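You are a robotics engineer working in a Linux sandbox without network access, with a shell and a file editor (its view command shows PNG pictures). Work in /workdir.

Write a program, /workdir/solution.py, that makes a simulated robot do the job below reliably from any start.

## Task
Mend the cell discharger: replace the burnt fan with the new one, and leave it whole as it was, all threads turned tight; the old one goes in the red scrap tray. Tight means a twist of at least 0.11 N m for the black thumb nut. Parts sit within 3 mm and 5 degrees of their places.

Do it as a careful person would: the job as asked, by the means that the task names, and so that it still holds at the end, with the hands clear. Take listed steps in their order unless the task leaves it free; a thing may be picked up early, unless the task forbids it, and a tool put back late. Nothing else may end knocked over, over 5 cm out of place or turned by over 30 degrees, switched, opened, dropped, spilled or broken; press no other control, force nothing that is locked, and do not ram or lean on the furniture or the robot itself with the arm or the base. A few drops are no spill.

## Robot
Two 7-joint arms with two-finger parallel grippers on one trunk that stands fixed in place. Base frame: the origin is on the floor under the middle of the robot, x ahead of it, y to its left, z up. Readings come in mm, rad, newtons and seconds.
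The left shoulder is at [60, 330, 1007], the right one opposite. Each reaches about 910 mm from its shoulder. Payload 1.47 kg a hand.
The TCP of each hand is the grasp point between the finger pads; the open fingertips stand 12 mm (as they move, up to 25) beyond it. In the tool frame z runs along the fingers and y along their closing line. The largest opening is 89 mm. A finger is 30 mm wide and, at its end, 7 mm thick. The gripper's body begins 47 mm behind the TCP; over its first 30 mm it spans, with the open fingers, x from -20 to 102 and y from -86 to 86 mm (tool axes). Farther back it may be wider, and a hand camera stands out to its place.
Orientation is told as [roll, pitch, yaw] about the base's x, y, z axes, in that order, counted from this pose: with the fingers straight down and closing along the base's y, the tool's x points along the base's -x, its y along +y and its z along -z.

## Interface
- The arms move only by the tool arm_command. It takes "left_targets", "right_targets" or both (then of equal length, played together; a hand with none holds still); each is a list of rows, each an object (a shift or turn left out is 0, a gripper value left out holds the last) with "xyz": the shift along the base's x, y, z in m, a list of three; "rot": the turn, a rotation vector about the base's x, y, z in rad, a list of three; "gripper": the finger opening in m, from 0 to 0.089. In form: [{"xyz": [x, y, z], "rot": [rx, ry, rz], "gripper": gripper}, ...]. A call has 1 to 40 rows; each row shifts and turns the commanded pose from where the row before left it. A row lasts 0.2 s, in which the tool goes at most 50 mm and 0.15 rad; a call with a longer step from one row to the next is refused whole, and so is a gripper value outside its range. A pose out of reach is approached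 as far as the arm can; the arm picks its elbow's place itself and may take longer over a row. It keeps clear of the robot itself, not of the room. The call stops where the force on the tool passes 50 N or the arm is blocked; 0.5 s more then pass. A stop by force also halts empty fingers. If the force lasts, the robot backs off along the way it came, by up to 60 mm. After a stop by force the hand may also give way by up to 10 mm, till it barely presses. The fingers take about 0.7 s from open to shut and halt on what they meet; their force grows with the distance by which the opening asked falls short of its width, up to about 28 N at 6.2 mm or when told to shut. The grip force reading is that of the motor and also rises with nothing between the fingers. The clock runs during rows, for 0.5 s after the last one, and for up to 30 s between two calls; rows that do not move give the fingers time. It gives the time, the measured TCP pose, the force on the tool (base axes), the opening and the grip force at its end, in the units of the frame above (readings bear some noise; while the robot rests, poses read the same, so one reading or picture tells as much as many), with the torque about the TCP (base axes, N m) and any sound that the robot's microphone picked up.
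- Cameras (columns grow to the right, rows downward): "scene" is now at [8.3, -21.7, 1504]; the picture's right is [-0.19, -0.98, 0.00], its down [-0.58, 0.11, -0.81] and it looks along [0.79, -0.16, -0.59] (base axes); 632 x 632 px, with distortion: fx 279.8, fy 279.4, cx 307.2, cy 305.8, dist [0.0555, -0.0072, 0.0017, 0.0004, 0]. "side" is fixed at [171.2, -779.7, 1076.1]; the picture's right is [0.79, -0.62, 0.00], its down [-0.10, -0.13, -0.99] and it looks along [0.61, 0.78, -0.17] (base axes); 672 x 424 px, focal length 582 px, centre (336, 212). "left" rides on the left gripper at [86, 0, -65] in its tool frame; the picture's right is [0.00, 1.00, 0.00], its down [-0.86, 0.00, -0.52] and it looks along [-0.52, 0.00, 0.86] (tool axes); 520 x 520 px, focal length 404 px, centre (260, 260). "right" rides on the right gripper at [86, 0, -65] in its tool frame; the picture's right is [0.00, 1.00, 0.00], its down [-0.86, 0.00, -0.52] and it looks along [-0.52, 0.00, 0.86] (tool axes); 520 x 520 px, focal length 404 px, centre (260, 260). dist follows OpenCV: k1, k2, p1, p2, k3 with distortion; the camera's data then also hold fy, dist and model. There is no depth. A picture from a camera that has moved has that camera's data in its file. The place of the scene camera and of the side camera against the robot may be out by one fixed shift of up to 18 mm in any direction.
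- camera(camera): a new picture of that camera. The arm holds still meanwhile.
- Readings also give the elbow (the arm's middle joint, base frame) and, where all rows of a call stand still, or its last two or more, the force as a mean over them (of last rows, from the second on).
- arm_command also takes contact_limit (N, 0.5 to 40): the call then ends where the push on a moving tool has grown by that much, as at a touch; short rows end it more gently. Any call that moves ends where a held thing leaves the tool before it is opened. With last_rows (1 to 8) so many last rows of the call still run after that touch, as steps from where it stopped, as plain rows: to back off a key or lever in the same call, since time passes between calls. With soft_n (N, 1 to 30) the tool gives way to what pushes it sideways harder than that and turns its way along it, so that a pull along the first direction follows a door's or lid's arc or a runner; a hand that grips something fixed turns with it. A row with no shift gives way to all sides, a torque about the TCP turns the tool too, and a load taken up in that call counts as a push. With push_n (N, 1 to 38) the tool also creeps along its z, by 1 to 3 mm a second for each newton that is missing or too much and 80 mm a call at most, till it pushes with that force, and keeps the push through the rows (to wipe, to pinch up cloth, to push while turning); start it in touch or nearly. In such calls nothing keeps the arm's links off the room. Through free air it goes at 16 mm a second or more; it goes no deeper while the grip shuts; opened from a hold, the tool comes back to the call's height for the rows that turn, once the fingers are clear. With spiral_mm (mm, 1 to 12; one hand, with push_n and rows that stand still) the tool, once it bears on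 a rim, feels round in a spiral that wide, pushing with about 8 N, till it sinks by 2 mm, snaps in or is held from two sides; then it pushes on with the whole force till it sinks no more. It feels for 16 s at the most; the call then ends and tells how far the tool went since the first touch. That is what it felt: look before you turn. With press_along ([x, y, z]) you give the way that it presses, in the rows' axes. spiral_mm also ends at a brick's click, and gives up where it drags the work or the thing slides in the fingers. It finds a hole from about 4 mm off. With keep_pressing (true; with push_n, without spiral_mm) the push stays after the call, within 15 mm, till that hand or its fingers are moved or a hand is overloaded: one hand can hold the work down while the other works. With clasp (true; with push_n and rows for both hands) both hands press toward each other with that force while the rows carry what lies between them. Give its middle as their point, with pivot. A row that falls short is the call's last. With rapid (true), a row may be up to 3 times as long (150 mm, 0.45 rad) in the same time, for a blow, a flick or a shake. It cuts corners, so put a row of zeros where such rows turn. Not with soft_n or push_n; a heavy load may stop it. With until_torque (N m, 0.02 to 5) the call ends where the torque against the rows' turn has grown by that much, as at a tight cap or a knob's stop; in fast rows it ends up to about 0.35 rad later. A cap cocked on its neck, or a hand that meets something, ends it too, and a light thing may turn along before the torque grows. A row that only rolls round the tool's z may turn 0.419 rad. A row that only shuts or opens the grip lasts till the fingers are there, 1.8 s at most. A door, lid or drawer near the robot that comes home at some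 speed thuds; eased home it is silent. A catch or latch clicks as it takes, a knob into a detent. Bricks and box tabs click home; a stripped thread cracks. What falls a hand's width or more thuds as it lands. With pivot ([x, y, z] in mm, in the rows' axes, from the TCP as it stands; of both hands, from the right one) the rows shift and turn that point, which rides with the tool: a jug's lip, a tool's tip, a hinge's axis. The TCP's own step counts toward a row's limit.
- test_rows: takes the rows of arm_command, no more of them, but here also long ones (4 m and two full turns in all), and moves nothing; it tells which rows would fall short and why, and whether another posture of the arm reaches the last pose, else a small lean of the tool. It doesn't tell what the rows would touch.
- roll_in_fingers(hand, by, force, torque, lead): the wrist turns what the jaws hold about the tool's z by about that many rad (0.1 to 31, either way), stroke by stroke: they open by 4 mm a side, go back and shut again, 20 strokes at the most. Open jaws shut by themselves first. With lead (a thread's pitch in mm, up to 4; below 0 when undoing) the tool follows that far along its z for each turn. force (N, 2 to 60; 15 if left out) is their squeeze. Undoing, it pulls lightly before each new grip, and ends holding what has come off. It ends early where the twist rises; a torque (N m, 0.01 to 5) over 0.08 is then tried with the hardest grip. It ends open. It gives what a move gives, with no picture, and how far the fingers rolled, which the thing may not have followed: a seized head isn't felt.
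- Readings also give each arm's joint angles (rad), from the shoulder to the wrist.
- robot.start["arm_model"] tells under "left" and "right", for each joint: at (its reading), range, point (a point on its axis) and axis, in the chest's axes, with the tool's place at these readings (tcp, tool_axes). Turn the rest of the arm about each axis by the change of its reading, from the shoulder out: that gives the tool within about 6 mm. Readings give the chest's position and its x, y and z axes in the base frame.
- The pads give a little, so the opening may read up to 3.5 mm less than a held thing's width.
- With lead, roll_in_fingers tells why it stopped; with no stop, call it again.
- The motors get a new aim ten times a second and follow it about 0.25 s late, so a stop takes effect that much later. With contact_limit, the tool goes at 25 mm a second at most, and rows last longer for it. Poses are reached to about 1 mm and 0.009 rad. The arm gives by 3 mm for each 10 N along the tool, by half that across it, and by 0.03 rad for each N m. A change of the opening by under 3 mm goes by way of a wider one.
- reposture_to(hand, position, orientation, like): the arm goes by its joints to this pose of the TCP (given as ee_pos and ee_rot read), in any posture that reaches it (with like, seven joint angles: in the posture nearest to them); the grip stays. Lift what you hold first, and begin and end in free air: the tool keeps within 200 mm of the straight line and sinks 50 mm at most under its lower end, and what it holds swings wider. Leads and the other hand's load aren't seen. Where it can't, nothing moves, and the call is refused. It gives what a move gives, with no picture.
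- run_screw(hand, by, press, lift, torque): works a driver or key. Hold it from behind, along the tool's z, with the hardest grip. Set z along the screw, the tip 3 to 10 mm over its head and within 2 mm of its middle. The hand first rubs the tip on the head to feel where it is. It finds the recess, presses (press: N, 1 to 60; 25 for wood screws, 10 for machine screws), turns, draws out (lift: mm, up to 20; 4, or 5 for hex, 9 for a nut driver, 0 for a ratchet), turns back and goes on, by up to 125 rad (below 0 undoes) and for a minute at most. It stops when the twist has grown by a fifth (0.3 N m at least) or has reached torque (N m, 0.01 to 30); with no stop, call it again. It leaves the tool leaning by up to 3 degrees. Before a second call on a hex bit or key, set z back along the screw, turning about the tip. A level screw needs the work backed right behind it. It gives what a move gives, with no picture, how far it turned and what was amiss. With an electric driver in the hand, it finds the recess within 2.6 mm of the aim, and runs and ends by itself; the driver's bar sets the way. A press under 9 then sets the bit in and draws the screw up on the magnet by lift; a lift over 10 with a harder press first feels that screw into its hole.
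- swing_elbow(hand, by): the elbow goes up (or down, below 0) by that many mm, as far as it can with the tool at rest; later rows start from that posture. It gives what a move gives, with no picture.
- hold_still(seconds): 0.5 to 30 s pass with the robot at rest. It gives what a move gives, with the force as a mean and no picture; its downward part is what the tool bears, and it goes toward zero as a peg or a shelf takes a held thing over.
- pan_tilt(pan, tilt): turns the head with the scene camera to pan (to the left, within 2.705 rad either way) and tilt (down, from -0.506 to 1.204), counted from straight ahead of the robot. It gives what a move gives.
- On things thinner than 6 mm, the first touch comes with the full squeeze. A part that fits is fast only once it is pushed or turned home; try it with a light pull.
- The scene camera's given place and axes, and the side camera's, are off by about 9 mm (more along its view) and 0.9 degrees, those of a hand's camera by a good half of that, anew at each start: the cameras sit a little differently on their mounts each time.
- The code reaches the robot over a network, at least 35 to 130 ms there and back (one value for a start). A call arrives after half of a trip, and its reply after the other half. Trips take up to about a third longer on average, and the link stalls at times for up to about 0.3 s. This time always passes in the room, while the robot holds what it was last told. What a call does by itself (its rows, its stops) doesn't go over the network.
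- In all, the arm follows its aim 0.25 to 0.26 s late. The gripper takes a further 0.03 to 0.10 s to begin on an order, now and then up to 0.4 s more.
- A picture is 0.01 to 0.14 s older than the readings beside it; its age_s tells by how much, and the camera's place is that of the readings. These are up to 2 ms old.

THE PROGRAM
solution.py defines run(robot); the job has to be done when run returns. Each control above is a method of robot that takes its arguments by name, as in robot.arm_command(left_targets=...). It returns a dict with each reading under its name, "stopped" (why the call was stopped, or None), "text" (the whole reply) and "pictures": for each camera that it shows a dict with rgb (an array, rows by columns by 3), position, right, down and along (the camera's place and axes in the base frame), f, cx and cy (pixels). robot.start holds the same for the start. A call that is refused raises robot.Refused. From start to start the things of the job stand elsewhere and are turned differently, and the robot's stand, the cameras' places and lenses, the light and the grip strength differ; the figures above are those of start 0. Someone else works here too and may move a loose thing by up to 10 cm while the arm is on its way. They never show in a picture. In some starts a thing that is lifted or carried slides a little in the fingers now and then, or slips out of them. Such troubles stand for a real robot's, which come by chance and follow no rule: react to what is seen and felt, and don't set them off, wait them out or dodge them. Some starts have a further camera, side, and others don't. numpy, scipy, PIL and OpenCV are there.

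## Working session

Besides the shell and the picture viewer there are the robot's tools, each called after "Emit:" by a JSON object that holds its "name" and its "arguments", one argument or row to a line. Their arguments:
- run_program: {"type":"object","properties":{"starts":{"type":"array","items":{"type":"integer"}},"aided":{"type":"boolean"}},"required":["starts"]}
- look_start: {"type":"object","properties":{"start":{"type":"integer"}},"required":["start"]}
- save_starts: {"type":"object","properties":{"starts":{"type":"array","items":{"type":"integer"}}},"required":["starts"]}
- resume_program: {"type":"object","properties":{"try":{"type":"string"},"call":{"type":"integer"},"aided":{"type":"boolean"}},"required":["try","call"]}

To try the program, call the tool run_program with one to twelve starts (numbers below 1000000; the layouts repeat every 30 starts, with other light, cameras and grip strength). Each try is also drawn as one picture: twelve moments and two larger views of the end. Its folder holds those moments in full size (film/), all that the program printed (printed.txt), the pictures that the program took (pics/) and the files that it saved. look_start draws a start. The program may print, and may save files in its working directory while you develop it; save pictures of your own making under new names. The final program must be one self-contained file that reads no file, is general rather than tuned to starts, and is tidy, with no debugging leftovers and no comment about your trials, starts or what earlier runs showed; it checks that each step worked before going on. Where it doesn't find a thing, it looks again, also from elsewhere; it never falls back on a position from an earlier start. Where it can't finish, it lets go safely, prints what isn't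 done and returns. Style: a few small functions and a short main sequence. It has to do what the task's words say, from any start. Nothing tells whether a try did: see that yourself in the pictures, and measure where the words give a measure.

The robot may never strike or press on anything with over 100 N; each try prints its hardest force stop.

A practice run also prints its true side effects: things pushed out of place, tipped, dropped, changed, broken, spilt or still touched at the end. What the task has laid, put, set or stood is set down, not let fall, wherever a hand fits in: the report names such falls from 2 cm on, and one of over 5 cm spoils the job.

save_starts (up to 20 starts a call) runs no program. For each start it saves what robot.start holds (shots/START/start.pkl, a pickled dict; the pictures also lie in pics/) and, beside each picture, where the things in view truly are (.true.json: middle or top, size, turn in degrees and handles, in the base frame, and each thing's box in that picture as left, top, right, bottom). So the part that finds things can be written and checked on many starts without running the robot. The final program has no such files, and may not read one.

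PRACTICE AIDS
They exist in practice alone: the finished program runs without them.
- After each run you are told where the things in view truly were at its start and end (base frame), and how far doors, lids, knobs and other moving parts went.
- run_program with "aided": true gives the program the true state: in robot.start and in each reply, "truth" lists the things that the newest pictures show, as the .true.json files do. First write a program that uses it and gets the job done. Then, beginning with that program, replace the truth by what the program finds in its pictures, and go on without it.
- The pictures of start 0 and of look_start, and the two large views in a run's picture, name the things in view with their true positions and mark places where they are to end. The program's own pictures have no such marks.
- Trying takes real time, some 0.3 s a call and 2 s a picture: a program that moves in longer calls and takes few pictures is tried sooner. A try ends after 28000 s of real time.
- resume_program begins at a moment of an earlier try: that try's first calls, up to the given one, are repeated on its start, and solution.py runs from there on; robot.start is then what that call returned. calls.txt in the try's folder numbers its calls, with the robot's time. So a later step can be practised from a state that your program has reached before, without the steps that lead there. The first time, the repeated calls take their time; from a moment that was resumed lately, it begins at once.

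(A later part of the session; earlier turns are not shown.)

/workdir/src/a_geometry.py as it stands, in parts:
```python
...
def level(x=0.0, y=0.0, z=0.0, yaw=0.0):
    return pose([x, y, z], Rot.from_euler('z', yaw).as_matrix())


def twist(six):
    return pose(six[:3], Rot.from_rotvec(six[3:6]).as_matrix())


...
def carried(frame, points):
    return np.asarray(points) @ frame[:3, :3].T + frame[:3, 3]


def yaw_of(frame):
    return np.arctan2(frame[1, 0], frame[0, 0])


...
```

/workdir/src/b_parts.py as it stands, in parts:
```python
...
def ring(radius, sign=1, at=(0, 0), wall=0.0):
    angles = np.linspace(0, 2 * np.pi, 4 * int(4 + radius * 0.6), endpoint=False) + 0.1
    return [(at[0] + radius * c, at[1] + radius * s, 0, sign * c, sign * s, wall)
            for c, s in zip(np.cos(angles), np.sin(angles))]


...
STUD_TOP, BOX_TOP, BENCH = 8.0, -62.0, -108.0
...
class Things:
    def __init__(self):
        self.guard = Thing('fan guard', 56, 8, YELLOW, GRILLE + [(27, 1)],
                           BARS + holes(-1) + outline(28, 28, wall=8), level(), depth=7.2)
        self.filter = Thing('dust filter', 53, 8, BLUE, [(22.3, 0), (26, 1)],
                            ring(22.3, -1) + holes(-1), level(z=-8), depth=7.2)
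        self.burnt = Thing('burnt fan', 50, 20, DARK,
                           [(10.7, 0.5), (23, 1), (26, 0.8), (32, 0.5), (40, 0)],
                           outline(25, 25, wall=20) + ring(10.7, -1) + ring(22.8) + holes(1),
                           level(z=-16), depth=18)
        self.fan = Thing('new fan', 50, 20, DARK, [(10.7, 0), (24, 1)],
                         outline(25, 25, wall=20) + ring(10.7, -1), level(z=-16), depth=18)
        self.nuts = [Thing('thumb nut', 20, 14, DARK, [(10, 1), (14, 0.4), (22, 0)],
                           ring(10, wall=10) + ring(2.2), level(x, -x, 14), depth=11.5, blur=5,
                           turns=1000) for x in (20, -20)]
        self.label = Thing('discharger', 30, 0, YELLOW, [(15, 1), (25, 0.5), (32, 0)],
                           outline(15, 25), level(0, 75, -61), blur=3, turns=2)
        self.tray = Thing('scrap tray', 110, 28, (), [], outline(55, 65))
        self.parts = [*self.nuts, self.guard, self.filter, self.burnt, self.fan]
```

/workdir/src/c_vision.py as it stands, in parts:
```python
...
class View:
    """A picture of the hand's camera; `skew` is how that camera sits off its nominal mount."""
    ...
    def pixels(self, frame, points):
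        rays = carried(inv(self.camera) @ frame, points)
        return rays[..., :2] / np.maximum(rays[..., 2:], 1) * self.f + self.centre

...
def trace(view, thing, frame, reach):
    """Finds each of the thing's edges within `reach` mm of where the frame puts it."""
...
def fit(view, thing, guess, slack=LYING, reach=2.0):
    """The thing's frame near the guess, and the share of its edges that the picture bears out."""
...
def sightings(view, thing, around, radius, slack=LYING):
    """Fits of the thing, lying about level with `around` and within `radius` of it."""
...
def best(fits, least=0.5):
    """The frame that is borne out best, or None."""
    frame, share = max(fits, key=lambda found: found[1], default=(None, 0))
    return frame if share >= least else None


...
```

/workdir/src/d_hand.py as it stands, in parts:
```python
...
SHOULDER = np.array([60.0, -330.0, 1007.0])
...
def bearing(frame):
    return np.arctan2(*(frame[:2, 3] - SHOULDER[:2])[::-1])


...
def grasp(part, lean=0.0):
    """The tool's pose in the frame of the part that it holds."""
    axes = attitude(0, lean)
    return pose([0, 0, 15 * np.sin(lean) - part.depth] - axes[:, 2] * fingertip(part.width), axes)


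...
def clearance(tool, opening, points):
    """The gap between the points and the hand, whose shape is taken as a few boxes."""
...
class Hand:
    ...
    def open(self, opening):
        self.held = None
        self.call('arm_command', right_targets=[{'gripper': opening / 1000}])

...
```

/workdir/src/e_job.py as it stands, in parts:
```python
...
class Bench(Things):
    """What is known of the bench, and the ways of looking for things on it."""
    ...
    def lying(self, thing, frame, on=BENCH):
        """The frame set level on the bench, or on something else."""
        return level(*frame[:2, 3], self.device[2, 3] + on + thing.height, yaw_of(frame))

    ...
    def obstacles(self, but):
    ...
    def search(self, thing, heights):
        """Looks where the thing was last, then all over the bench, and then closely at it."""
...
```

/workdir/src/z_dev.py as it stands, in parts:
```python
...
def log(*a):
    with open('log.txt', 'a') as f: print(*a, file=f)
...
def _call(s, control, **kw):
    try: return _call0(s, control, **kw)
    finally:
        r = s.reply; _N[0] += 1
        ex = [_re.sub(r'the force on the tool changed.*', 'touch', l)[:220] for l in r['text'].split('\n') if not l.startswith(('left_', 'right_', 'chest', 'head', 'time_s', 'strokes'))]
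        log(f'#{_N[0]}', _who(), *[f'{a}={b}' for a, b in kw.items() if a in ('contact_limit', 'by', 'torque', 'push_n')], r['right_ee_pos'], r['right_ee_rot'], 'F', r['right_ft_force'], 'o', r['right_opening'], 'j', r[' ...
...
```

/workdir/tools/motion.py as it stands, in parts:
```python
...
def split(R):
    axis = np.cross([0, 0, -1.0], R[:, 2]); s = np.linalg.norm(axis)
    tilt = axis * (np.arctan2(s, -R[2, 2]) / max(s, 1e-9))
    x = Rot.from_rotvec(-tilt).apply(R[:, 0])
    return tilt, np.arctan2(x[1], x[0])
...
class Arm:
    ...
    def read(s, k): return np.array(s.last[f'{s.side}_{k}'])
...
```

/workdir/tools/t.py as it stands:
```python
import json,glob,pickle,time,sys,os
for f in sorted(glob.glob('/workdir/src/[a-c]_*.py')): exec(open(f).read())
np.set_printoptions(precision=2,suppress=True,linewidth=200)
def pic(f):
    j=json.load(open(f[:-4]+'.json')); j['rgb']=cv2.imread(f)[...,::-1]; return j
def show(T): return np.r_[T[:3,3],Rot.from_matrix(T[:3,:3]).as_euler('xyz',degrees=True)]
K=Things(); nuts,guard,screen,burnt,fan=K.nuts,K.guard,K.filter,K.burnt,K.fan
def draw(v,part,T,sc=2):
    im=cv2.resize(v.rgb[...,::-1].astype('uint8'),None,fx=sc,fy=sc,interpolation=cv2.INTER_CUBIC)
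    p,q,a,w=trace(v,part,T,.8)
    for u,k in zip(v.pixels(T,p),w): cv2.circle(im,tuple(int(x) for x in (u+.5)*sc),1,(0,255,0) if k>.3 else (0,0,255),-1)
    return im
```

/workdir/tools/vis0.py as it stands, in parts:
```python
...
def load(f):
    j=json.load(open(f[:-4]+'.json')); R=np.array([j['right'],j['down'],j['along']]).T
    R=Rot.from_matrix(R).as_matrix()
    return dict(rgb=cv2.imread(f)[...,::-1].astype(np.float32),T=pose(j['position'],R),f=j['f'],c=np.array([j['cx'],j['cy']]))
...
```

```bash
cd /workdir && cat > tools/scrapdbg.py <<'E'
import sys,glob,pickle,json; sys.path.insert(0,'/workdir')
for f in sorted(glob.glob('/workdir/src/[a-e]_*.py')): exec(open(f).read())
np.set_printoptions(precision=1,suppress=True,linewidth=200)
def show(T): return np.r_[T[:3,3],Rot.from_matrix(T[:3,:3]).as_euler('xyz',degrees=True)]
class R: start={}
for d in sorted(glob.glob('runs/013_start*'),key=lambda s:int(s.split('start')[1])):
    s=pickle.load(open(d+'/state.pkl','rb')); b=Bench(R); b.device,b.room,b.slope,b.floor=s['device'],s['room'],s['slope'],s['floor']; b.fan.frame,b.tray.frame=s['fan'],s['tray']
    for p in b.parts[:-1]: p.frame=b.device@p.seat
    part=b.burnt; tray=b.tray
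    print(d,show(tray.frame), 'dist',norm((tray.frame[:3,3]-SHOULDER)[:2]))
    for lean in (0.3,0.6,0.8):
        hold=inv(grasp(part,lean))
        points, middle = b.obstacles(part), b.lying(part, tray.frame, BENCH + 4)[:3, 3]
        o=[]
        for tilt,back in ((0,0),(0,18),(.2,0),(.4,0)):
            place = level(*middle, bearing(tray.frame)) @ twist([-back, 0, 24 * tilt, 0, -tilt, 0])
            tool=place@inv(hold)
            o.append((int(norm(carried(tool,[0,0,-230])-SHOULDER)), int(clearance(tool,64,b.slope)), int(clearance(tool,64,points[len(b.slope):]))))
        print('  ',lean,o)
E
python tools/scrapdbg.py; grep -n -A25 "STEP scrap" runs/014_start0/log.txt | sed 's/right joints allow.*//' | cut -c1-200
```

```text
runs/013_start0 [703.2 134.5 767.8   0.    0.  112.3] dist 793.3827286482968
   0.3 [(718, 83, 0), (700, 84, 0), (675, 90, 0), (638, 96, -1)]
   0.6 [(652, 96, -2), (634, 96, -3), (618, 97, -3), (593, 97, -4)]
   0.8 [(616, 97, -6), (598, 100, -4), (592, 97, -7), (579, 98, -11)]
runs/013_start2 [669.9   2.2 768.    0.    0.   82.6] dist 694.5290526325977
   0.3 [(620, 102, 0), (602, 104, 0), (576, 93, 0), (539, 97, 0)]
   0.6 [(553, 92, -3), (535, 102, -3), (520, 102, -4), (496, 120, -4)]
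   0.8 [(518, 102, -6), (500, 113, -5), (495, 121, -6), (485, 125, -7)]
runs/013_start3 [686.2 102.1 768.1   0.    0.   95.1] dist 760.7887980482053
   0.3 [(686, 74, -1), (668, 74, -1), (642, 80, 0), (605, 86, -1)]
   0.6 [(619, 82, -2), (601, 86, -4), (585, 88, -3), (561, 88, -4)]
   0.8 [(584, 88, -6), (566, 88, -6), (560, 88, -7), (548, 88, -9)]
runs/013_start5 [707.9 -34.6 768.2   0.    0.  116.1] dist 712.0551787208584
   0.3 [(637, 80, -1), (619, 92, -1), (594, 77, -1), (556, 82, -1)]
   0.6 [(571, 77, -3), (553, 82, -4), (537, 86, -4), (513, 100, -5)]
   0.8 [(535, 85, -6), (518, 96, -6), (512, 100, -6), (501, 107, -7)]
runs/013_start10 [724.4 170.8 767.7   0.    0.   86.5] dist 831.9992453465479
   0.3 [(757, 67, 0), (739, 78, 0), (714, 82, 0), (676, 85, 0)]
   0.6 [(690, 80, -3), (672, 92, -3), (656, 90, -4), (631, 102, -5)]
   0.8 [(654, 91, -5), (637, 103, -6), (630, 102, -6), (617, 102, -8)]
runs/013_start14 [725.8 102.1 768.1   0.    0.  105.3] dist 793.7252426149479
   0.3 [(719, 59, 0), (701, 69, 0), (675, 65, 0), (638, 73, 0)]
   0.6 [(652, 70, -3), (634, 73, -2), (618, 76, -4), (594, 79, -5)]
   0.8 [(616, 76, -4), (598, 81, -6), (592, 79, -7), (580, 81, -16)]
runs/013_start18 [627.2 -36.4 768.    0.    0.   84.4] dist 638.6520408793127
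   0.3 [(564, 97, 0), (546, 105, -1), (521, 94, 0), (483, 98, 0)]
   0.6 [(497, 93, -3), (479, 99, -4), (464, 102, -3), (442, 115, -4)]
   0.8 [(463, 101, -5), (445, 109, -6), (441, 115, -6), (432, 122, -8)]
runs/013_start20 [721.1 139.8 768.1   0.    0.   55.3] dist 811.025336255949
   0.3 [(736, 75, -1), (718, 76, -1), (693, 81, -1), (655, 88, -1)]
   0.6 [(669, 87, -2), (651, 88, -3), (635, 88, -3), (611, 88, -3)]
   0.8 [(634, 88, -4), (616, 89, -6), (609, 88, -4), (596, 88, -6)]
runs/013_start24 [726.5 125.6 767.9   0.    0.   98.5] dist 807.3586799386794
   0.3 [(732, 90, 0), (714, 95, 0), (689, 95, 0), (651, 101, 0)]
   0.6 [(666, 97, -3), (648, 101, -4), (631, 101, -4), (607, 105, -5)]
   0.8 [(630, 101, -4), (612, 109, -6), (605, 105, -6), (593, 105, -7)]
runs/013_start27 [689.4 143.7 767.9   0.    0.   79.5] dist 787.7617037441634
   0.3 [(713, 69, 0), (695, 71, -1), (669, 76, 0), (632, 82, 0)]
   0.6 [(646, 77, -4), (628, 82, -4), (612, 82, -4), (588, 82, -5)]
   0.8 [(610, 82, -5), (593, 82, -6), (586, 82, -6), (574, 82, -7)]
runs/013_start28 [783.3  13.4 767.9   0.    0.   99.4] dist 800.637911654947
   0.3 [(726, 48, 0), (708, 54, 0), (682, 64, 0), (645, 61, 0)]
   0.6 [(659, 64, -2), (641, 69, -3), (625, 61, -3), (601, 76, -3)]
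   0.8 [(623, 62, -5), (605, 75, -5), (599, 76, -6), (586, 80, -8)]
runs/013_start29 [722.   12.2 767.8   0.    0.   99.5] dist 745.2544296217262
   0.3 [(670, 87, 0), (652, 88, 0), (627, 93, 0), (590, 102, 0)]
   0.6 [(604, 98, -3), (586, 104, -2), (570, 104, -4), (546, 104, -5)]
   0.8 [(568, 104, -4), (550, 104, -6), (544, 104, -5), (533, 104, -11)]
170:==STEP scrap burnt fan
171-#131 look_from>go>travel>move [734.3, -363.8, 901.1] [-0.004, -0.003, 3.061] F [-0.1, 0.7, 0.3] o 62.8 j -0.003 0.028 t 521.3 
172-#132 look_from>go>travel>move [675.9, -81.1, 895.3] [-0.002, -0.003, 3.061] F [0.6, -0.1, -0.1] o 88.0 j 0.054 0.48 t 523.9 
173-#133 look_from>go>travel>move [677.0, -82.4, 888.3] [-0.004, -0.003, 3.061] F [0.4, 0.6, 0.2] o 88.0 j 0.052 0.478 t 525.1 
174-#134 find>seated>over_stack>look_from PIC42 [677.36 -82.28 888.3 ]
175-   FIT take>find>seated>over_stack [681.91  -7.88 787.27   0.     0.    -4.65] s1.00 []
176-   DEVICE [676.   -82.81 848.27   0.     0.    -4.63]
177-   FIT scrap>take>find>seated [675.81 -82.78 832.27   0.     0.    -4.64] s0.81 []
178-#135 close_in>go>travel>move [662.4, -82.0, 902.6] [0.004, 0.604, 3.059] F [0.1, 0.3, 0.9] o 64.3 j -0.26 1.019 t 527.5 
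179-#136 close_in>go>travel>move [662.8, -80.0, 872.8] [0.003, 0.602, 3.059] F [-0.7, -0.3, 0.6] o 64.3 j -0.288 1.075 t 528.9 
180-#137 take>lift>close_in>settle PIC43 [663.19 -79.5  872.81]
181-#138 lift>close_in>settle>move [663.3, -83.5, 864.7] [0.003, 0.602, 3.059] F [-0.2, -0.4, -0.7] o 64.3 j -0.297 1.084 t 530.6 
182-#139 take>lift>close_in>settle PIC44 [663.66 -83.61 864.62]
183-#140 lift>close_in>settle>move [662.4, -81.8, 863.7] [0.003, 0.602, 3.059] F [1.1, 0.2, 0.7] o 64.3 j -0.298 1.089 t 532.0 
184-#141 take>lift>close_in>settle PIC45 [662.97 -81.71 863.92]
185-#142 take>lift>close_in>move contact_limit=4 [663.7, -82.3, 843.0] [0.003, 0.602, 3.059] F [0.1, -0.2, -0.1] o 64.3 j -0.321 1.122 t 535.0 
186-#143 take>lift>close_in>settle PIC46 [664.07 -82.14 843.22]
187-#144 lift>close_in>settle>move [663.9, -82.3, 841.2] [0.003, 0.602, 3.059] F [0.7, -0.3, 0.0] o 64.3 j -0.325 1.126 t 536.4 
188-#145 take>lift>close_in>settle PIC47 [664.05 -82.03 841.22]
189-#146 lift>close_in>settle>move [662.8, -81.3, 841.0] [0.003, 0.602, 3.059] F [0.8, 0.4, -0.1] o 64.3 j -0.325 1.129 t 537.7 
190-#147 take>lift>close_in>settle PIC48 [663.28 -81.04 841.32]
191-#148 lift>close_in>settle>move [662.5, -82.6, 841.4] [0.003, 0.602, 3.059] F [-0.2, -0.6, 0.0] o 64.3 j -0.326 1.129 t 539.1 
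192-#149 take>lift>close_in>settle PIC49 [662.9  -82.1  841.21]
193-#150 scrap>take>lift>shut_on [662.5, -82.4, 841.5] [0.003, 0.604, 3.059] F [0.7, 0.2, -0.1] o 49.8 j -0.326 1.131 t 540.8 
194-#151 w>scrap>take>lift PIC50 [662.94 -81.95 841.3 ]
195-   FIT w>scrap>take>lift [675.71 -83.05 832.27   0.     0.    -4.63] s0.55 []
```

```bash
cd /workdir && sed -i "s/'time_s', 'strokes'))\]/'time_s', 'strokes', 'right joints', 'left joints'))]/" src/z_dev.py && for s in 0 2 28 29; do echo == $s; grep -E "HOLD" runs/014_start$s/log.txt | cut -c1-100; grep -B4 -A1 "left the fingers" runs/014_start$s/log.txt | sed 's/right joints allow.*//' | cut -c1-260; done
```

```text
== 0
   HOLD thumb nut [-2.75  0.17 -2.33 -0.03 -0.14 -0.  ] s0.85
   HOLD thumb nut [-2.02  0.12 -3.97  0.15 -1.28  0.  ] s0.93
   HOLD fan guard [ 0.31 -0.02  0.29  0.   -0.03  0.08] s0.95
   HOLD dust filter [ 0.51 -0.02  0.47  0.02 -0.1   0.05] s0.99
!!TROUBLE the tray is out of reach
==STEP park burnt fan
#163 set_down>go>travel>move [613.6, -371.7, 900.7] [0.007, 0.604, 3.065] F [-0.2, 0.1, -0.9] o 49.8 j 0.002 0.072 t 560.7 
#164 set_down>go>travel>move [615.3, -372.1, 800.6] [0.007, 0.606, 3.064] F [-0.2, 0.7, -0.1] o 0.0 j -0.082 0.112 t 563.3 
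!!TROUBLE the burnt fan left the fingers
#165 set_down>go>travel>move [616.5, -374.3, 899.0] [0.007, 0.606, 3.064] F [-0.4, -0.4, -0.2] o 0.0 j 0.031 0.075 t 564.9 
== 2
   HOLD thumb nut [-2.69  0.32 -2.94 -0.09 -0.42  0.  ] s0.93
   HOLD thumb nut [-2.59  0.25 -3.18 -0.01  0.89 -0.  ] s0.77
   HOLD fan guard [ 0.14  0.    0.11 -0.08 -0.09  0.02] s0.88
   HOLD dust filter [ 0.58 -0.06  0.52 -0.04 -0.33  0.15] s0.85
   HOLD burnt fan [ 0.03  0.03 -0.22 -0.09  0.84  0.02] s0.59
   HOLD new fan [-0.08 -0.08 -0.07  0.17 -0.18  0.03] s0.73
   HOLD new fan [-0.15  0.05 -0.18 -0.09  0.36  0.03] s0.74
   HOLD dust filter [ 0.74 -0.2   0.74 -0.04 -0.18 -0.21] s0.82
   HOLD fan guard [ 0.39 -0.04  0.34  0.06 -0.18  0.28] s0.85
   HOLD thumb nut [-2.58 -0.34 -2.12 -0.13 -1.62 -0.  ] s0.83
   HOLD thumb nut [-1.37  0.43 -2.43  0.03 -0.76  0.  ] s0.43
   HOLD thumb nut [-2.28  0.62 -1.98 -0.1  -1.23 -0.  ] s0.80
== 28
   HOLD thumb nut [-2.54  0.03 -2.03  0.09 -0.05  0.  ] s0.70
   HOLD thumb nut [-2.69  0.01 -3.44  0.15 -1.65  0.  ] s0.77
   HOLD fan guard [ 0.24  0.01  0.22  0.02  0.23 -0.14] s0.90
   HOLD dust filter [ 1.    0.07 -3.06  0.2  -0.34  0.4 ] s0.82
   FIT w>take_off>take>lift [ 734.51 -232.82  840.13    0.      0.    -10.6 ] s0.79 []
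#117 take_off>take>lift>move [734.3, -233.1, 884.7] [0.002, 0.0, 2.964] F [0.6, 0.5, 0.7] o 52.7 j -0.042 0.307 t 508.3 
#118 set_down>go>travel>move [665.7, 7.7, 900.4] [0.0, 0.002, 2.972] F [-0.1, 0.0, 0.3] o 52.7 j -0.002 0.679 t 511.9 
#119 set_down>go>travel>move [665.1, 7.5, 866.6] [0.005, -0.003, 2.972] F [-0.6, 0.1, -1.6] o 0.1 j -0.002 0.679 t 513.2 
!!TROUBLE the dust filter left the fingers
#120 look_from>go>travel>move [665.7, 8.2, 902.6] [0.002, 0.0, 2.972] F [-0.1, -0.6, 0.5] o 0.1 j -0.002 0.679 t 514.4 
== 29
   HOLD thumb nut [-3.39  0.05 -4.81 -0.06 -1.29  0.  ] s0.95
   HOLD thumb nut [-3.52  0.03 -3.11 -0.06 -2.93  0.  ] s0.97
   HOLD fan guard [ 0.16  0.    0.1  -0.02 -0.05 -0.06] s0.94
   HOLD dust filter [ 0.71  0.02  0.65 -0.07 -0.22 -0.07] s0.80
   HOLD burnt fan [-0.09  0.08 -0.49 -0.08  0.35 -0.02] s0.70
```

```bash
cd /workdir && grep -B1 -E "HOLD thumb" runs/014_start2/log.txt | cut -c1-120; ls runs/014_start2/pics | head -5; ls runs/014_start2/pics | wc -l; grep -n -E "PIC" runs/014_start2/log.txt | sed -n '1,3p'; grep -E "^#[0-9]+ .*>lift PIC" runs/014_start2/log.txt
```

```text
#48 w>take_off>park>set_down PIC19 [ 669.03 -389.25  799.3 ]
   HOLD thumb nut [-2.69  0.32 -2.94 -0.09 -0.42  0.  ] s0.93
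--
#74 w>take_off>park>set_down PIC25 [ 728.96 -379.86  798.43]
   HOLD thumb nut [-2.59  0.25 -3.18 -0.01  0.89 -0.  ] s0.77
--
   DEVICE [ 658.53 -263.38  847.55    0.      0.     10.86]
   HOLD thumb nut [-2.58 -0.34 -2.12 -0.13 -1.62 -0.  ] s0.83
--
   DEVICE [ 658.67 -263.63  847.55    0.      0.     10.85]
   HOLD thumb nut [-1.37  0.43 -2.43  0.03 -0.76  0.  ] s0.43
--
   DEVICE [ 656.99 -270.4   847.55    0.      0.     16.71]
   HOLD thumb nut [-2.28  0.62 -1.98 -0.1  -1.23 -0.  ] s0.80
000_left.json
000_left.png
000_right.json
000_right.png
000_scene.json
298
5:#4 w>survey>look_from PIC1 [ 619.45 -159.38 1049.85]
7:#6 w>survey>look_from PIC2 [ 620.05   61.06 1049.39]
9:#8 w>survey>look_from PIC3 [ 619.15 -379.63 1048.59]
#93 w>take_off>take>lift PIC30 [ 658.4  -260.75  862.36]
#114 w>take_off>take>lift PIC36 [ 658.62 -261.16  855.3 ]
#137 w>scrap>take>lift PIC43 [ 645.26 -263.24  841.15]
#166 w>put_on>take>lift PIC54 [ 773.89 -228.21  767.98]
#190 put_on>take>take>lift PIC62 [599.14 -89.88 764.1 ]
#224 w>put_on>take>lift PIC75 [ 739.09 -440.44  762.8 ]
#260 w>put_on>take>lift PIC89 [ 639.38 -460.56  762.34]
#288 w>screw_on>take>lift PIC99 [ 671.87 -389.24  767.21]
#336 w>screw_on>take>lift PIC117 [741.22 -81.2  770.32]
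#388 w>screw_on>take>lift PIC136 [ 730.31 -379.98  767.06]
```

```bash
cd /workdir && ls runs/014_start2/pics | grep right.png | sed -n '18,22p;98,104p'; grep -n -A12 "^#288" runs/014_start2/log.txt | sed 's/right joints allow.*//' | cut -c1-170; cat tools/crop.py
```

```text
048_right.png
050_right.png
060_right.png
071_right.png
075_right.png
311_right.png
313_right.png
315_right.png
320_right.png
322_right.png
325_right.png
327_right.png
374:#288 w>screw_on>take>lift PIC99 [ 671.87 -389.24  767.21]
375-   FIT w>screw_on>take>lift [ 672.09 -389.23  753.55    0.      0.    143.74] s0.77 []
376-#289 screw_on>take>lift>move [671.8, -389.8, 776.8] [0.005, -0.003, -0.38] F [-0.1, 0.0, -0.4] o 18.7 j 0.113 -2.801 t 773.7 
377-#290 look_from>go>travel>move [671.8, -390.1, 899.7] [0.005, -0.003, -0.382] F [0.3, -0.5, -0.4] o 18.7 j 0.143 -2.812 t 776.1 
378-#291 look_from>go>travel>move [659.0, -262.7, 899.8] [-0.003, 0.009, -2.944] F [0.3, 0.1, 0.0] o 18.7 j -0.243 -0.171 t 780.8 
379-#292 look_from>go>travel>move [658.3, -263.8, 885.3] [-0.003, 0.009, -2.951] F [0.0, 0.6, -1.0] o 18.7 j -0.239 -0.168 t 782.0 
380-#293 screw_on>slip_on>over_stack>look_from PIC100 [ 658.46 -263.05  885.34]
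381-   FIT w>screw_on>slip_on>over_stack [ 644.52 -189.3   786.55    0.      0.     10.55] s0.91 []
382-   DEVICE [ 658.53 -263.38  847.55    0.      0.     10.86]
383-   HOLD thumb nut [-2.58 -0.34 -2.12 -0.13 -1.62 -0.  ] s0.83
384-   SLID thumb nut [-2.58 -0.34 -2.12 -0.13 -1.62 -0.  ]
385-#294 w>screw_on>slip_on>move [685.0, -279.0, 887.9] [-0.012, -0.028, -2.707] F [0.4, -0.7, -0.5] o 18.7 j -0.192 -0.422 t 783.8 
386-#295 w>screw_on>slip_on>settle PIC101 [ 684.82 -278.02  888.06]
import sys,numpy as np
from PIL import Image
out=sys.argv[1]; sc=float(sys.argv[2]); gam=float(sys.argv[3]); ims=[]
for a in sys.argv[4:]:
    f,b=a.split(':'); b=[int(x) for x in b.split(',')]
    i=Image.open(f).convert('RGB').crop(b); i=i.resize((int(i.width*sc),int(i.height*sc)),Image.BICUBIC)
    ims.append(Image.fromarray((255*(np.array(i)/255.)**gam).astype('uint8')))
M=Image.new('RGB',(sum(i.width for i in ims),max(i.height for i in ims))); x=0
for i in ims: M.paste(i,(x,0)); x+=i.width
M.save(out)
```

```bash
cd /workdir && P=runs/014_start2/pics; python tools/crop.py v/a.png 3.5 0.55 $P/288_right.png:190,170,330,330 $P/293_right.png:190,170,330,330 $P/048_right.png:190,170,330,330; ls $P | grep right.png | tr '\n' ' ' | cut -c1-1800
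```

```text
000_right.png 005_right.png 007_right.png 010_right.png 012_right.png 015_right.png 017_right.png 020_right.png 022_right.png 025_right.png 029_right.png 033_right.png 036_right.png 039_right.png 041_right.png 043_right.png 045_right.png 048_right.png 050_right.png 060_right.png 071_right.png 075_right.png 077_right.png 079_right.png 081_right.png 091_right.png 102_right.png 105_right.png 107_right.png 109_right.png 111_right.png 115_right.png 124_right.png 127_right.png 129_right.png 131_right.png 133_right.png 137_right.png 146_right.png 149_right.png 151_right.png 153_right.png 155_right.png 157_right.png 161_right.png 164_right.png 171_right.png 173_right.png 177_right.png 178_right.png 180_right.png 182_right.png 184_right.png 186_right.png 188_right.png 193_right.png 201_right.png 204_right.png 205_right.png 207_right.png 209_right.png 211_right.png 213_right.png 218_right.png 220_right.png 222_right.png 224_right.png 232_right.png 234_right.png 237_right.png 238_right.png 240_right.png 242_right.png 244_right.png 246_right.png 248_right.png 253_right.png 256_right.png 258_right.png 260_right.png 262_right.png 264_right.png 271_right.png 273_right.png 276_right.png 277_right.png 279_right.png 281_right.png 283_right.png 285_right.png 291_right.png 293_right.png 295_right.png 302_right.png 304_right.png 308_right.png 309_right.png 311_right.png 313_right.png 315_right.png 320_right.png 322_right.png 325_right.png 327_right.png 329_right.png 331_right.png 333_right.png 343_right.png 346_right.png 348_right.png 350_right.png 352_right.png 355_right.png 356_right.png 358_right.png 360_right.png 362_right.png 364_right.png 370_right.png 373_right.png 375_right.png 377_right.png 379_right.png 381_right.png 386_right.png 388_right.png 390_right.png 392_right.png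 403_righTraceback (most recent call last):
  File "/workdir/tools/crop.py", line 6, in <module>
    i=Image.open(f).convert('RGB').crop(b); i=i.resize((int(i.width*sc),int(i.height*sc)),Image.BICUBIC)
      ~~~~~~~~~~^^^
    fp = builtins.open(filename, "rb")
FileNotFoundError: [Errno 2] No such file or directory: 'runs/014_start2/pics/288_right.png'
```

View /workdir/v/a.png

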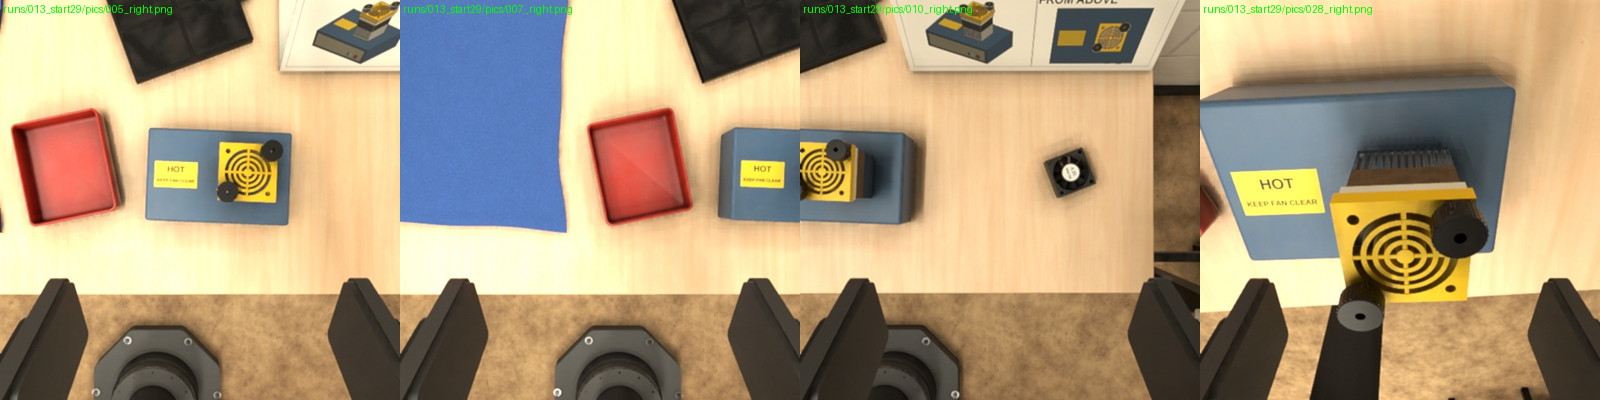

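```bash
cd /workdir && cat >> tools/t.py <<'E'
def nth(run,k): return sorted(glob.glob(f'/workdir/runs/{run}/pics/*_right.png'))[k]
def state(run): return pickle.load(open(f'/workdir/runs/{run}/state.pkl','rb'))
E
python - <<'E'
exec(open('tools/t.py').read())
fs=[nth('014_start2',k) for k in (99,100,19,98)]; print(fs)
os.system('python tools/crop.py v/a.png 3 0.5 '+' '.join(f+':190,190,330,350' for f in fs))
E
```

```text
['/workdir/runs/014_start2/pics/315_right.png', '/workdir/runs/014_start2/pics/320_right.png', '/workdir/runs/014_start2/pics/060_right.png', '/workdir/runs/014_start2/pics/313_right.png']
```

View /workdir/v/a.png

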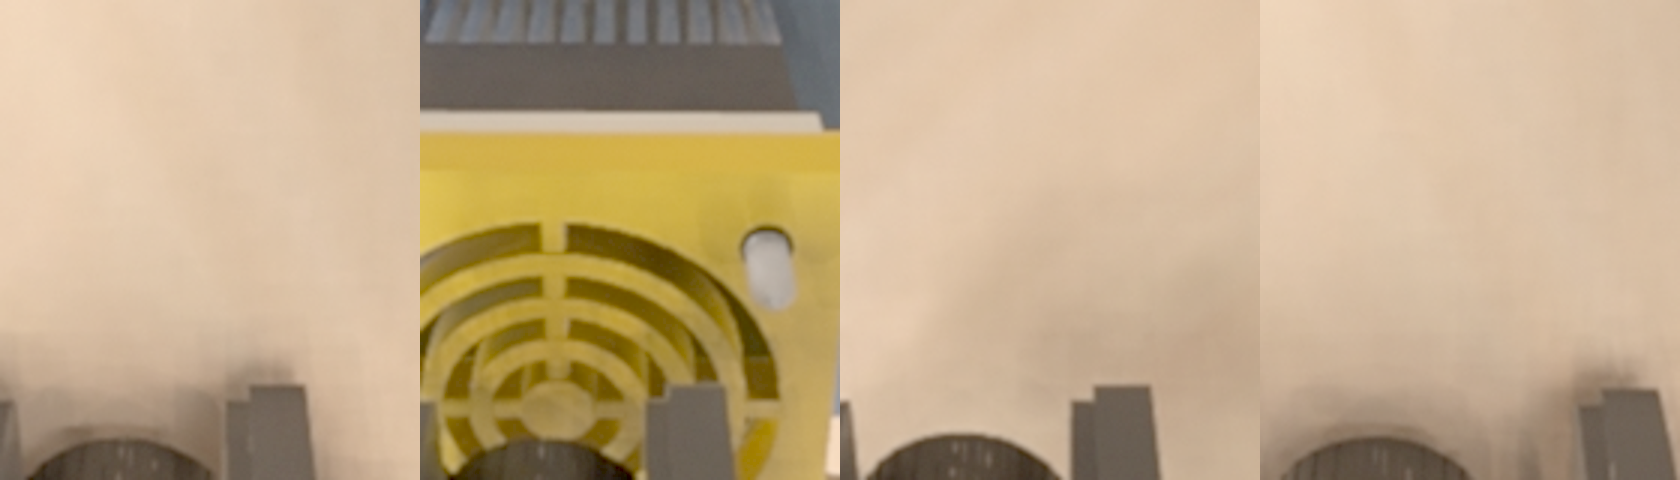

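```bash
cd /workdir && python - <<'E'
exec(open('tools/t.py').read())
fs=[nth('014_start2',k) for k in (99,100,19,98)]
os.system('python tools/crop.py v/a.png 3.5 0.5 '+' '.join(f+':170,310,290,440' for f in fs))
E
```

```text
(no output)
```

View /workdir/v/a.png

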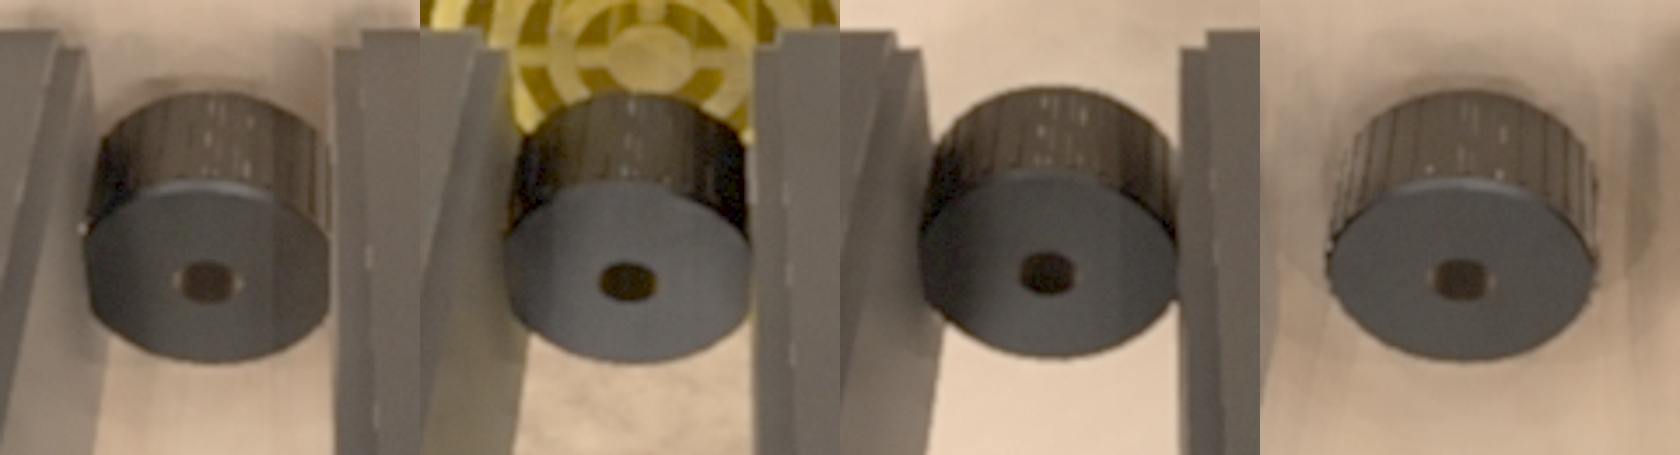

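```bash
cd /workdir && cat > /tmp/n.py <<'E'
exec(open('tools/t.py').read())
import re
for run in ('014_start0','014_start2','014_start28','014_start29'):
    s=state(run); L=open(f'runs/{run}/log.txt').read().split('\n')
    # last settle pictures before unscrewing
    ks=[]; last=None
    for l in L:
        m=re.search(r'close_in>settle PIC(\d+)',l)
        if m: last=int(m.group(1))
        if 'unscrew' in l and last: ks.append(last); last=None
    for k,nut in zip(ks,nuts):
        v=View(pic(nth(run,k)),s['skew'])
        dev,sh=fit(v,guard,s['device']); seat=dev@nut.seat
        p,q,a,w=trace(v,nut,seat,1.2)
        e=np.array(nut.edges)
        # radial miss in mm for each edge
        pred=v.pixels(seat,p); n=np.c_[e[:,3:5],0*e[:,0]]; d=((v.pixels(seat,p+n*.1)-pred)*a).sum(1)/.1
        r=((q-pred)*a).sum(1)/d
        ang=np.degrees(np.arctan2(e[:,4],e[:,3]))
        big=np.hypot(e[:,0],e[:,1])>5
        f=lambda m:'%.2f'%np.median(r[m&(w>.3)]) if (m&(w>.3)).any() else 'nan'
        fr,s2=fit(v,nut,seat)
        print(run,k,'%.2f'%sh,'front',f(big&(abs(ang)<45)),'back',f(big&(abs(ang)>135)),'left',f(big&(abs(ang-90)<25)),'right',f(big&(abs(ang+90)<25)),'| hole',f(~big&(abs(ang)<45)),f(~big&(abs(ang)>135)),f(~big&(abs(ang-90)<45)),f(~big&(abs(ang+90)<45)),'fit',show(inv(seat)@fr)[:2],'%.2f'%s2)
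E
python /tmp/n.py
```

```text
014_start0 15 0.41 front 1.41 back -0.45 left -0.38 right -0.04 | hole 0.07 0.12 -0.04 0.20 fit [ 0.04 -0.1 ] 0.60
014_start0 22 0.78 front -0.31 back 0.72 left -0.01 right -0.21 | hole 0.05 0.08 0.09 0.05 fit [-0.02 -0.01] 0.53
014_start2 18 0.33 front 1.48 back -0.68 left -0.51 right -0.03 | hole 0.09 -0.15 -0.13 0.23 fit [ 0.27 -0.22] 0.75
014_start2 24 0.77 front 0.25 back -0.47 left -0.20 right -0.18 | hole -0.10 0.08 0.00 0.04 fit [ 0.04 -0.02] 0.78
014_start28 14 0.38 front 1.47 back -0.64 left -0.43 right -0.08 | hole 0.00 -0.13 -0.16 0.11 fit [ 0.18 -0.13] 0.73
014_start28 21 0.76 front 1.11 back -0.57 left -0.13 right -0.26 | hole -0.12 -0.03 0.05 -0.09 fit [-0.02  0.06] 0.52
014_start29 14 0.36 front 1.56 back -0.64 left -0.19 right -0.22 | hole -0.08 -0.11 -0.11 0.06 fit [ 0.08 -0.08] 0.72
014_start29 20 0.78 front 1.48 back -0.65 left -0.29 right -0.30 | hole -0.02 -0.12 -0.02 -0.06 fit [0.15 0.04] 0.70
```

```bash
cd /workdir && grep -A32 "left the fingers" runs/014_start28/log.txt | sed 's/right joints allow.*//' | cut -c1-170 | grep -v "travel>move"; for s in 0 2 28 29; do grep -E "STEP|^#.* t [0-9]" runs/014_start$s/log.txt | awk '/STEP/{printf "%s:%s ", t, $2; next} {for(i=1;i<=NF;i++) if($i=="t") t=$(i+1)} END{print t}'; done
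```

```text
!!TROUBLE the dust filter left the fingers
#122 find>search>look_down_on>look_from PIC38 [569.69 -45.71 918.12]
   FIT take>find>search>seen [671.01  26.68 748.13   0.     0.   -12.82] s0.77 [0.26, 0.24]
#125 take_off>take>lift>close_in PIC39 [672.54  26.92 781.9 ]
   FIT take_off>take>lift>close_in [671.11  26.65 748.13   0.     0.   -11.4 ] s0.84 []
#126 take>lift>close_in>settle PIC40 [672.55  27.03 782.19]
#127 lift>close_in>settle>move [670.6, 26.1, 777.4] [-0.004, 0.002, 2.944] F [0.4, 0.2, 0.2] o 67.3 j -0.002 0.724 t 527.2 
#128 take>lift>close_in>settle PIC41 [671.07  26.68 777.34]
#129 take>lift>close_in>move contact_limit=4 [671.1, 27.0, 763.0] [-0.004, 0.002, 2.944] F [-0.2, -0.2, 0.7] o 67.3 j -0.002 0.724 t 529.5 
#130 take>lift>close_in>settle PIC42 [671.25  27.57 763.16]
#131 lift>close_in>settle>move [671.0, 26.1, 763.1] [-0.004, 0.002, 2.944] F [-0.2, -0.3, 0.8] o 67.3 j -0.002 0.724 t 530.8 
#132 take>lift>close_in>settle PIC43 [671.36  26.45 763.35]
#133 take_off>take>lift>shut_on [671.0, 26.1, 763.1] [-0.004, 0.002, 2.944] F [0.3, -0.4, 0.4] o 53.1 j -0.002 0.724 t 532.6 
#134 w>take_off>take>lift PIC44 [671.37  26.55 763.33]
   FIT w>take_off>take>lift [670.96  26.72 748.13   0.     0.   -11.43] s0.72 []
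#135 take_off>take>lift>move [670.7, 26.2, 772.9] [-0.004, 0.002, 2.944] F [-0.7, -0.4, -0.3] o 53.1 j -0.002 0.724 t 535.0 
#139 w>take_off>park>set_down PIC45 [665.27   7.86 795.25]
   HOLD dust filter [ 1.    0.07 -3.06  0.2  -0.34  0.4 ] s0.82
   SLID dust filter [ 1.    0.07 -3.06  0.2  -0.34  0.4 ]
#140 take_off>park>set_down>move contact_limit=4 [664.7, 8.8, 774.4] [-0.002, 0.002, 2.962] F [-0.1, 0.9, 0.3] o 52.7 j 0.0 0.689 t 543.6 
#141 take_off>park>set_down>move contact_limit=3 [664.9, 8.0, 767.1] [-0.002, 0.0, 2.962] F [0.0, -0.6, 0.8] o 52.7 j 0.0 0.689 t 545.9 
#142 take_off>park>set_down>open [664.9, 8.0, 767.0] [-0.002, 0.0, 2.962] F [0.0, -0.1, 0.4] o 62.6 j 0.0 0.689 t 546.9 
#143 take_off>park>set_down>move [664.7, 8.2, 797.2] [-0.002, 0.002, 2.962] F [1.0, -0.1, 0.7] o 62.6 j 0.0 0.689 t 548.7 
==STEP scrap burnt fan
:survey 39.9:take_off 245.6:take_off 449.6:take_off 483.4:take_off 519.6:scrap 554.8:park 568.0
:survey 37.9:take_off 255.8:take_off 468.0:take_off 495.3:take_off 524.9:scrap 568.4:put_on 654.9:put_on 699.8:put_on 752.4:screw_on 1048.1:screw_on 1260.6
:survey 38.9:take_off 252.3:take_off 455.5:take_off 489.3:take_off 548.7:scrap 578.7:park 578.7
:survey 39.0:take_off 252.5:take_off 452.8:take_off 482.3:take_off 515.0:scrap 546.1:park 562.9
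```

```bash
cd /workdir && sed -i 's/ring(10, wall=10) + ring(2.2)/ring(9.6, wall=12.3) + ring(2.2)/' src/b_parts.py && python /tmp/n.py && cat > /tmp/n2.py <<'E'
exec(open('tools/t.py').read())
import re
SINK=np.array([0,0,5,0,0,0]); HELD=np.array([5, 1, 5, 0.01, 0.15, 0.01])
run='014_start2'; s=state(run); nut=nuts[0]
for g,k in ((99,100),(136,137)):
    v=View(pic(nth(run,g)),s['skew']); 
    f0=best(sightings(v,nut,level(*v.tool[:2,3],s['device'][2,3]-108+14,yaw_of(v.tool)),10)); 
    f0=level(*f0[:3,3],yaw_of(v.tool)); hold=inv(v.tool)@f0; print('hold',hold[:3,3],fit(v,nut,f0)[1], 'free',show(inv(f0)@fit(v,nut,f0,HELD)[0]))
    w=View(pic(nth(run,k)),s['skew']); e=w.tool@hold
    for sl in (SINK,HELD):
        f,sh=fit(w,nut,e,sl); print(show(inv(e)@f),sh)
E
python /tmp/n2.py
```

```text
014_start0 15 0.41 front 0.63 back -0.06 left 0.06 right 0.22 | hole 0.07 0.12 -0.04 0.20 fit [ 0.02 -0.12] 0.66
014_start0 22 0.78 front -0.78 back 0.14 left 0.21 right -0.47 | hole 0.05 0.08 0.09 0.05 fit [-0.04  0.05] 0.50
014_start2 18 0.33 front 0.62 back -0.31 left -0.22 right 0.17 | hole 0.09 -0.15 -0.13 0.23 fit [ 0.16 -0.18] 0.75
014_start2 24 0.77 front 0.70 back -0.08 left 0.06 right 0.15 | hole -0.10 0.08 0.00 0.04 fit [-0.03 -0.03] 0.70
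014_start28 14 0.38 front 0.61 back -0.24 left -0.04 right 0.19 | hole 0.00 -0.13 -0.16 0.11 fit [ 0.14 -0.12] 0.70
014_start28 21 0.76 front 0.27 back -0.17 left -0.63 right 0.13 | hole -0.12 -0.03 0.05 -0.09 fit [-0.    0.06] 0.54
014_start29 14 0.36 front 0.61 back -0.26 left 0.02 right 0.07 | hole -0.08 -0.11 -0.11 0.06 fit [ 0.1  -0.07] 0.71
014_start29 20 0.78 front 0.87 back -0.25 left -0.59 right 0.00 | hole -0.02 -0.12 -0.02 -0.06 fit [0.14 0.02] 0.68
hold [-0.05  0.19 13.67] 0.5357142857142857 free [-6.2   0.6  -3.98 -0.12 -4.8   0.  ]
[-0.    0.    0.06  0.    0.   -0.  ] 0.5357142857142857
[-4.57  0.61 -3.64 -0.09  1.39  0.  ] 0.7321428571428571
hold [ 0.18 -0.03 13.51] 0.5892857142857143 free [-5.08  0.48 -4.26 -0.    2.24 -0.  ]
[ 0.    0.   -0.01 -0.    0.    0.  ] 0.5892857142857143
[-4.54  0.41 -3.82  0.    2.01 -0.  ] 0.7678571428571429
```

```bash
cd /workdir && cat > /tmp/n3.py <<'E'
exec(open('tools/t.py').read())
run='014_start2'; s=state(run); ims=[]
for r,wall in ((10,10),(9.7,9)):
  nut=nuts[0]; nut.edges=ring(r,wall=wall)+ring(2.2)
  for k in (98,135,99,18):
    v=View(pic(nth(run,k)),s['skew']); z=s['device'][2,3]+14-(108 if k>30 else 0)
    f0=best(sightings(v,nut,level(*v.tool[:2,3],z,yaw_of(v.tool)),10),0); 
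    seat=level(*f0[:3,3],yaw_of(v.tool))
    p,q,a,w=trace(v,nut,seat,1.2); e=np.array(nut.edges)
    pred=v.pixels(seat,p); n=np.c_[e[:,3:5],0*e[:,0]]; d=((v.pixels(seat,p+n*.1)-pred)*a).sum(1)/.1
    rr=((q-pred)*a).sum(1)/d
    print(k,np.round(rr[:len(ring(r))],1)[::2],np.round(rr[len(ring(r)):],1)[::4])
    if r<10:
        c=v.pixels(seat,[0,0,-4]).astype(int)*5; im=draw(v,nut,seat,5)[c[1]-250:c[1]+250,c[0]-200:c[0]+200]; ims.append((255*(im/255)**.5).astype('uint8'))
cv2.imwrite('v/a.png',np.hstack(ims))
E
python /tmp/n3.py
```

```text
98 [-0.6 -0.5 -0.4 -0.1 -1.6 -0.2 -0.4 -0.5 -0.5 -0.5 -0.5 -0.5 -0.5 -0.5 -0.3  0.1 -0.3 -0.5 -0.6 -0.6] [-0.1 -0.2  0.2 -0.  -0.3]
135 [-0.4 -0.4 -0.4 -0.3  0.  -0.2 -0.4 -0.5 -0.4 -0.5 -0.4 -0.5 -0.5 -0.4 -0.1  0.  -0.3 -0.4 -0.3 -0.5] [-0.1 -0.2  0.1  0.1 -0.1]
99 [-0.6 -0.5 -0.4 -0.2 -0.4 -1.  -0.5 -0.7 -0.5 -0.6 -0.5 -0.5 -0.5 -0.5 -0.9 -0.8 -0.4 -0.5 -0.6 -0.5] [-0.1 -0.2  0.3 -0.1 -0.5]
18 [ 1.1  1.7 -0.2 -0.1 -0.7 -0.2 -0.4 -0.5 -0.4 -0.4 -0.4 -0.5 -0.5 -0.4 -0.2 -0.1 -0.4  0.6  0.5  1.3] [-0.1  0.1  0.2  0.1 -0.1]
98 [ 0.1  0.1  0.2  0.   0.3  0.   0.1  0.2  0.3  0.2  0.2  0.1  0.   0.2 -0.1  0.1  0.   0.1] [-0.6 -0.3  0.6  0.1 -0.5]
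135 [ 0.6  0.6  0.5  0.4  0.2  0.1 -0.1 -0.1 -0.1 -0.1 -0.1 -0.1 -0.   0.2  0.5  0.5  0.5  0.6] [-0.2 -0.2  0.2  0.1 -0.2]
99 [ 0.1  0.1  0.1 -0.  -0.7 -0.4  0.   0.2  0.3  0.3  0.3  0.2 -0.1 -0.8 -0.3  0.2 -0.   0.1] [-0.6 -0.4  0.7 -0.  -0.6]
18 [-0.2  1.5  0.5 -0.2  0.3 -0.1  0.1 -0.2 -0.2 -0.2 -0.2 -0.2 -0.   0.3  0.2  0.5 -0.2  1.8] [-0.1  0.1  0.1  0.1 -0. ]
```

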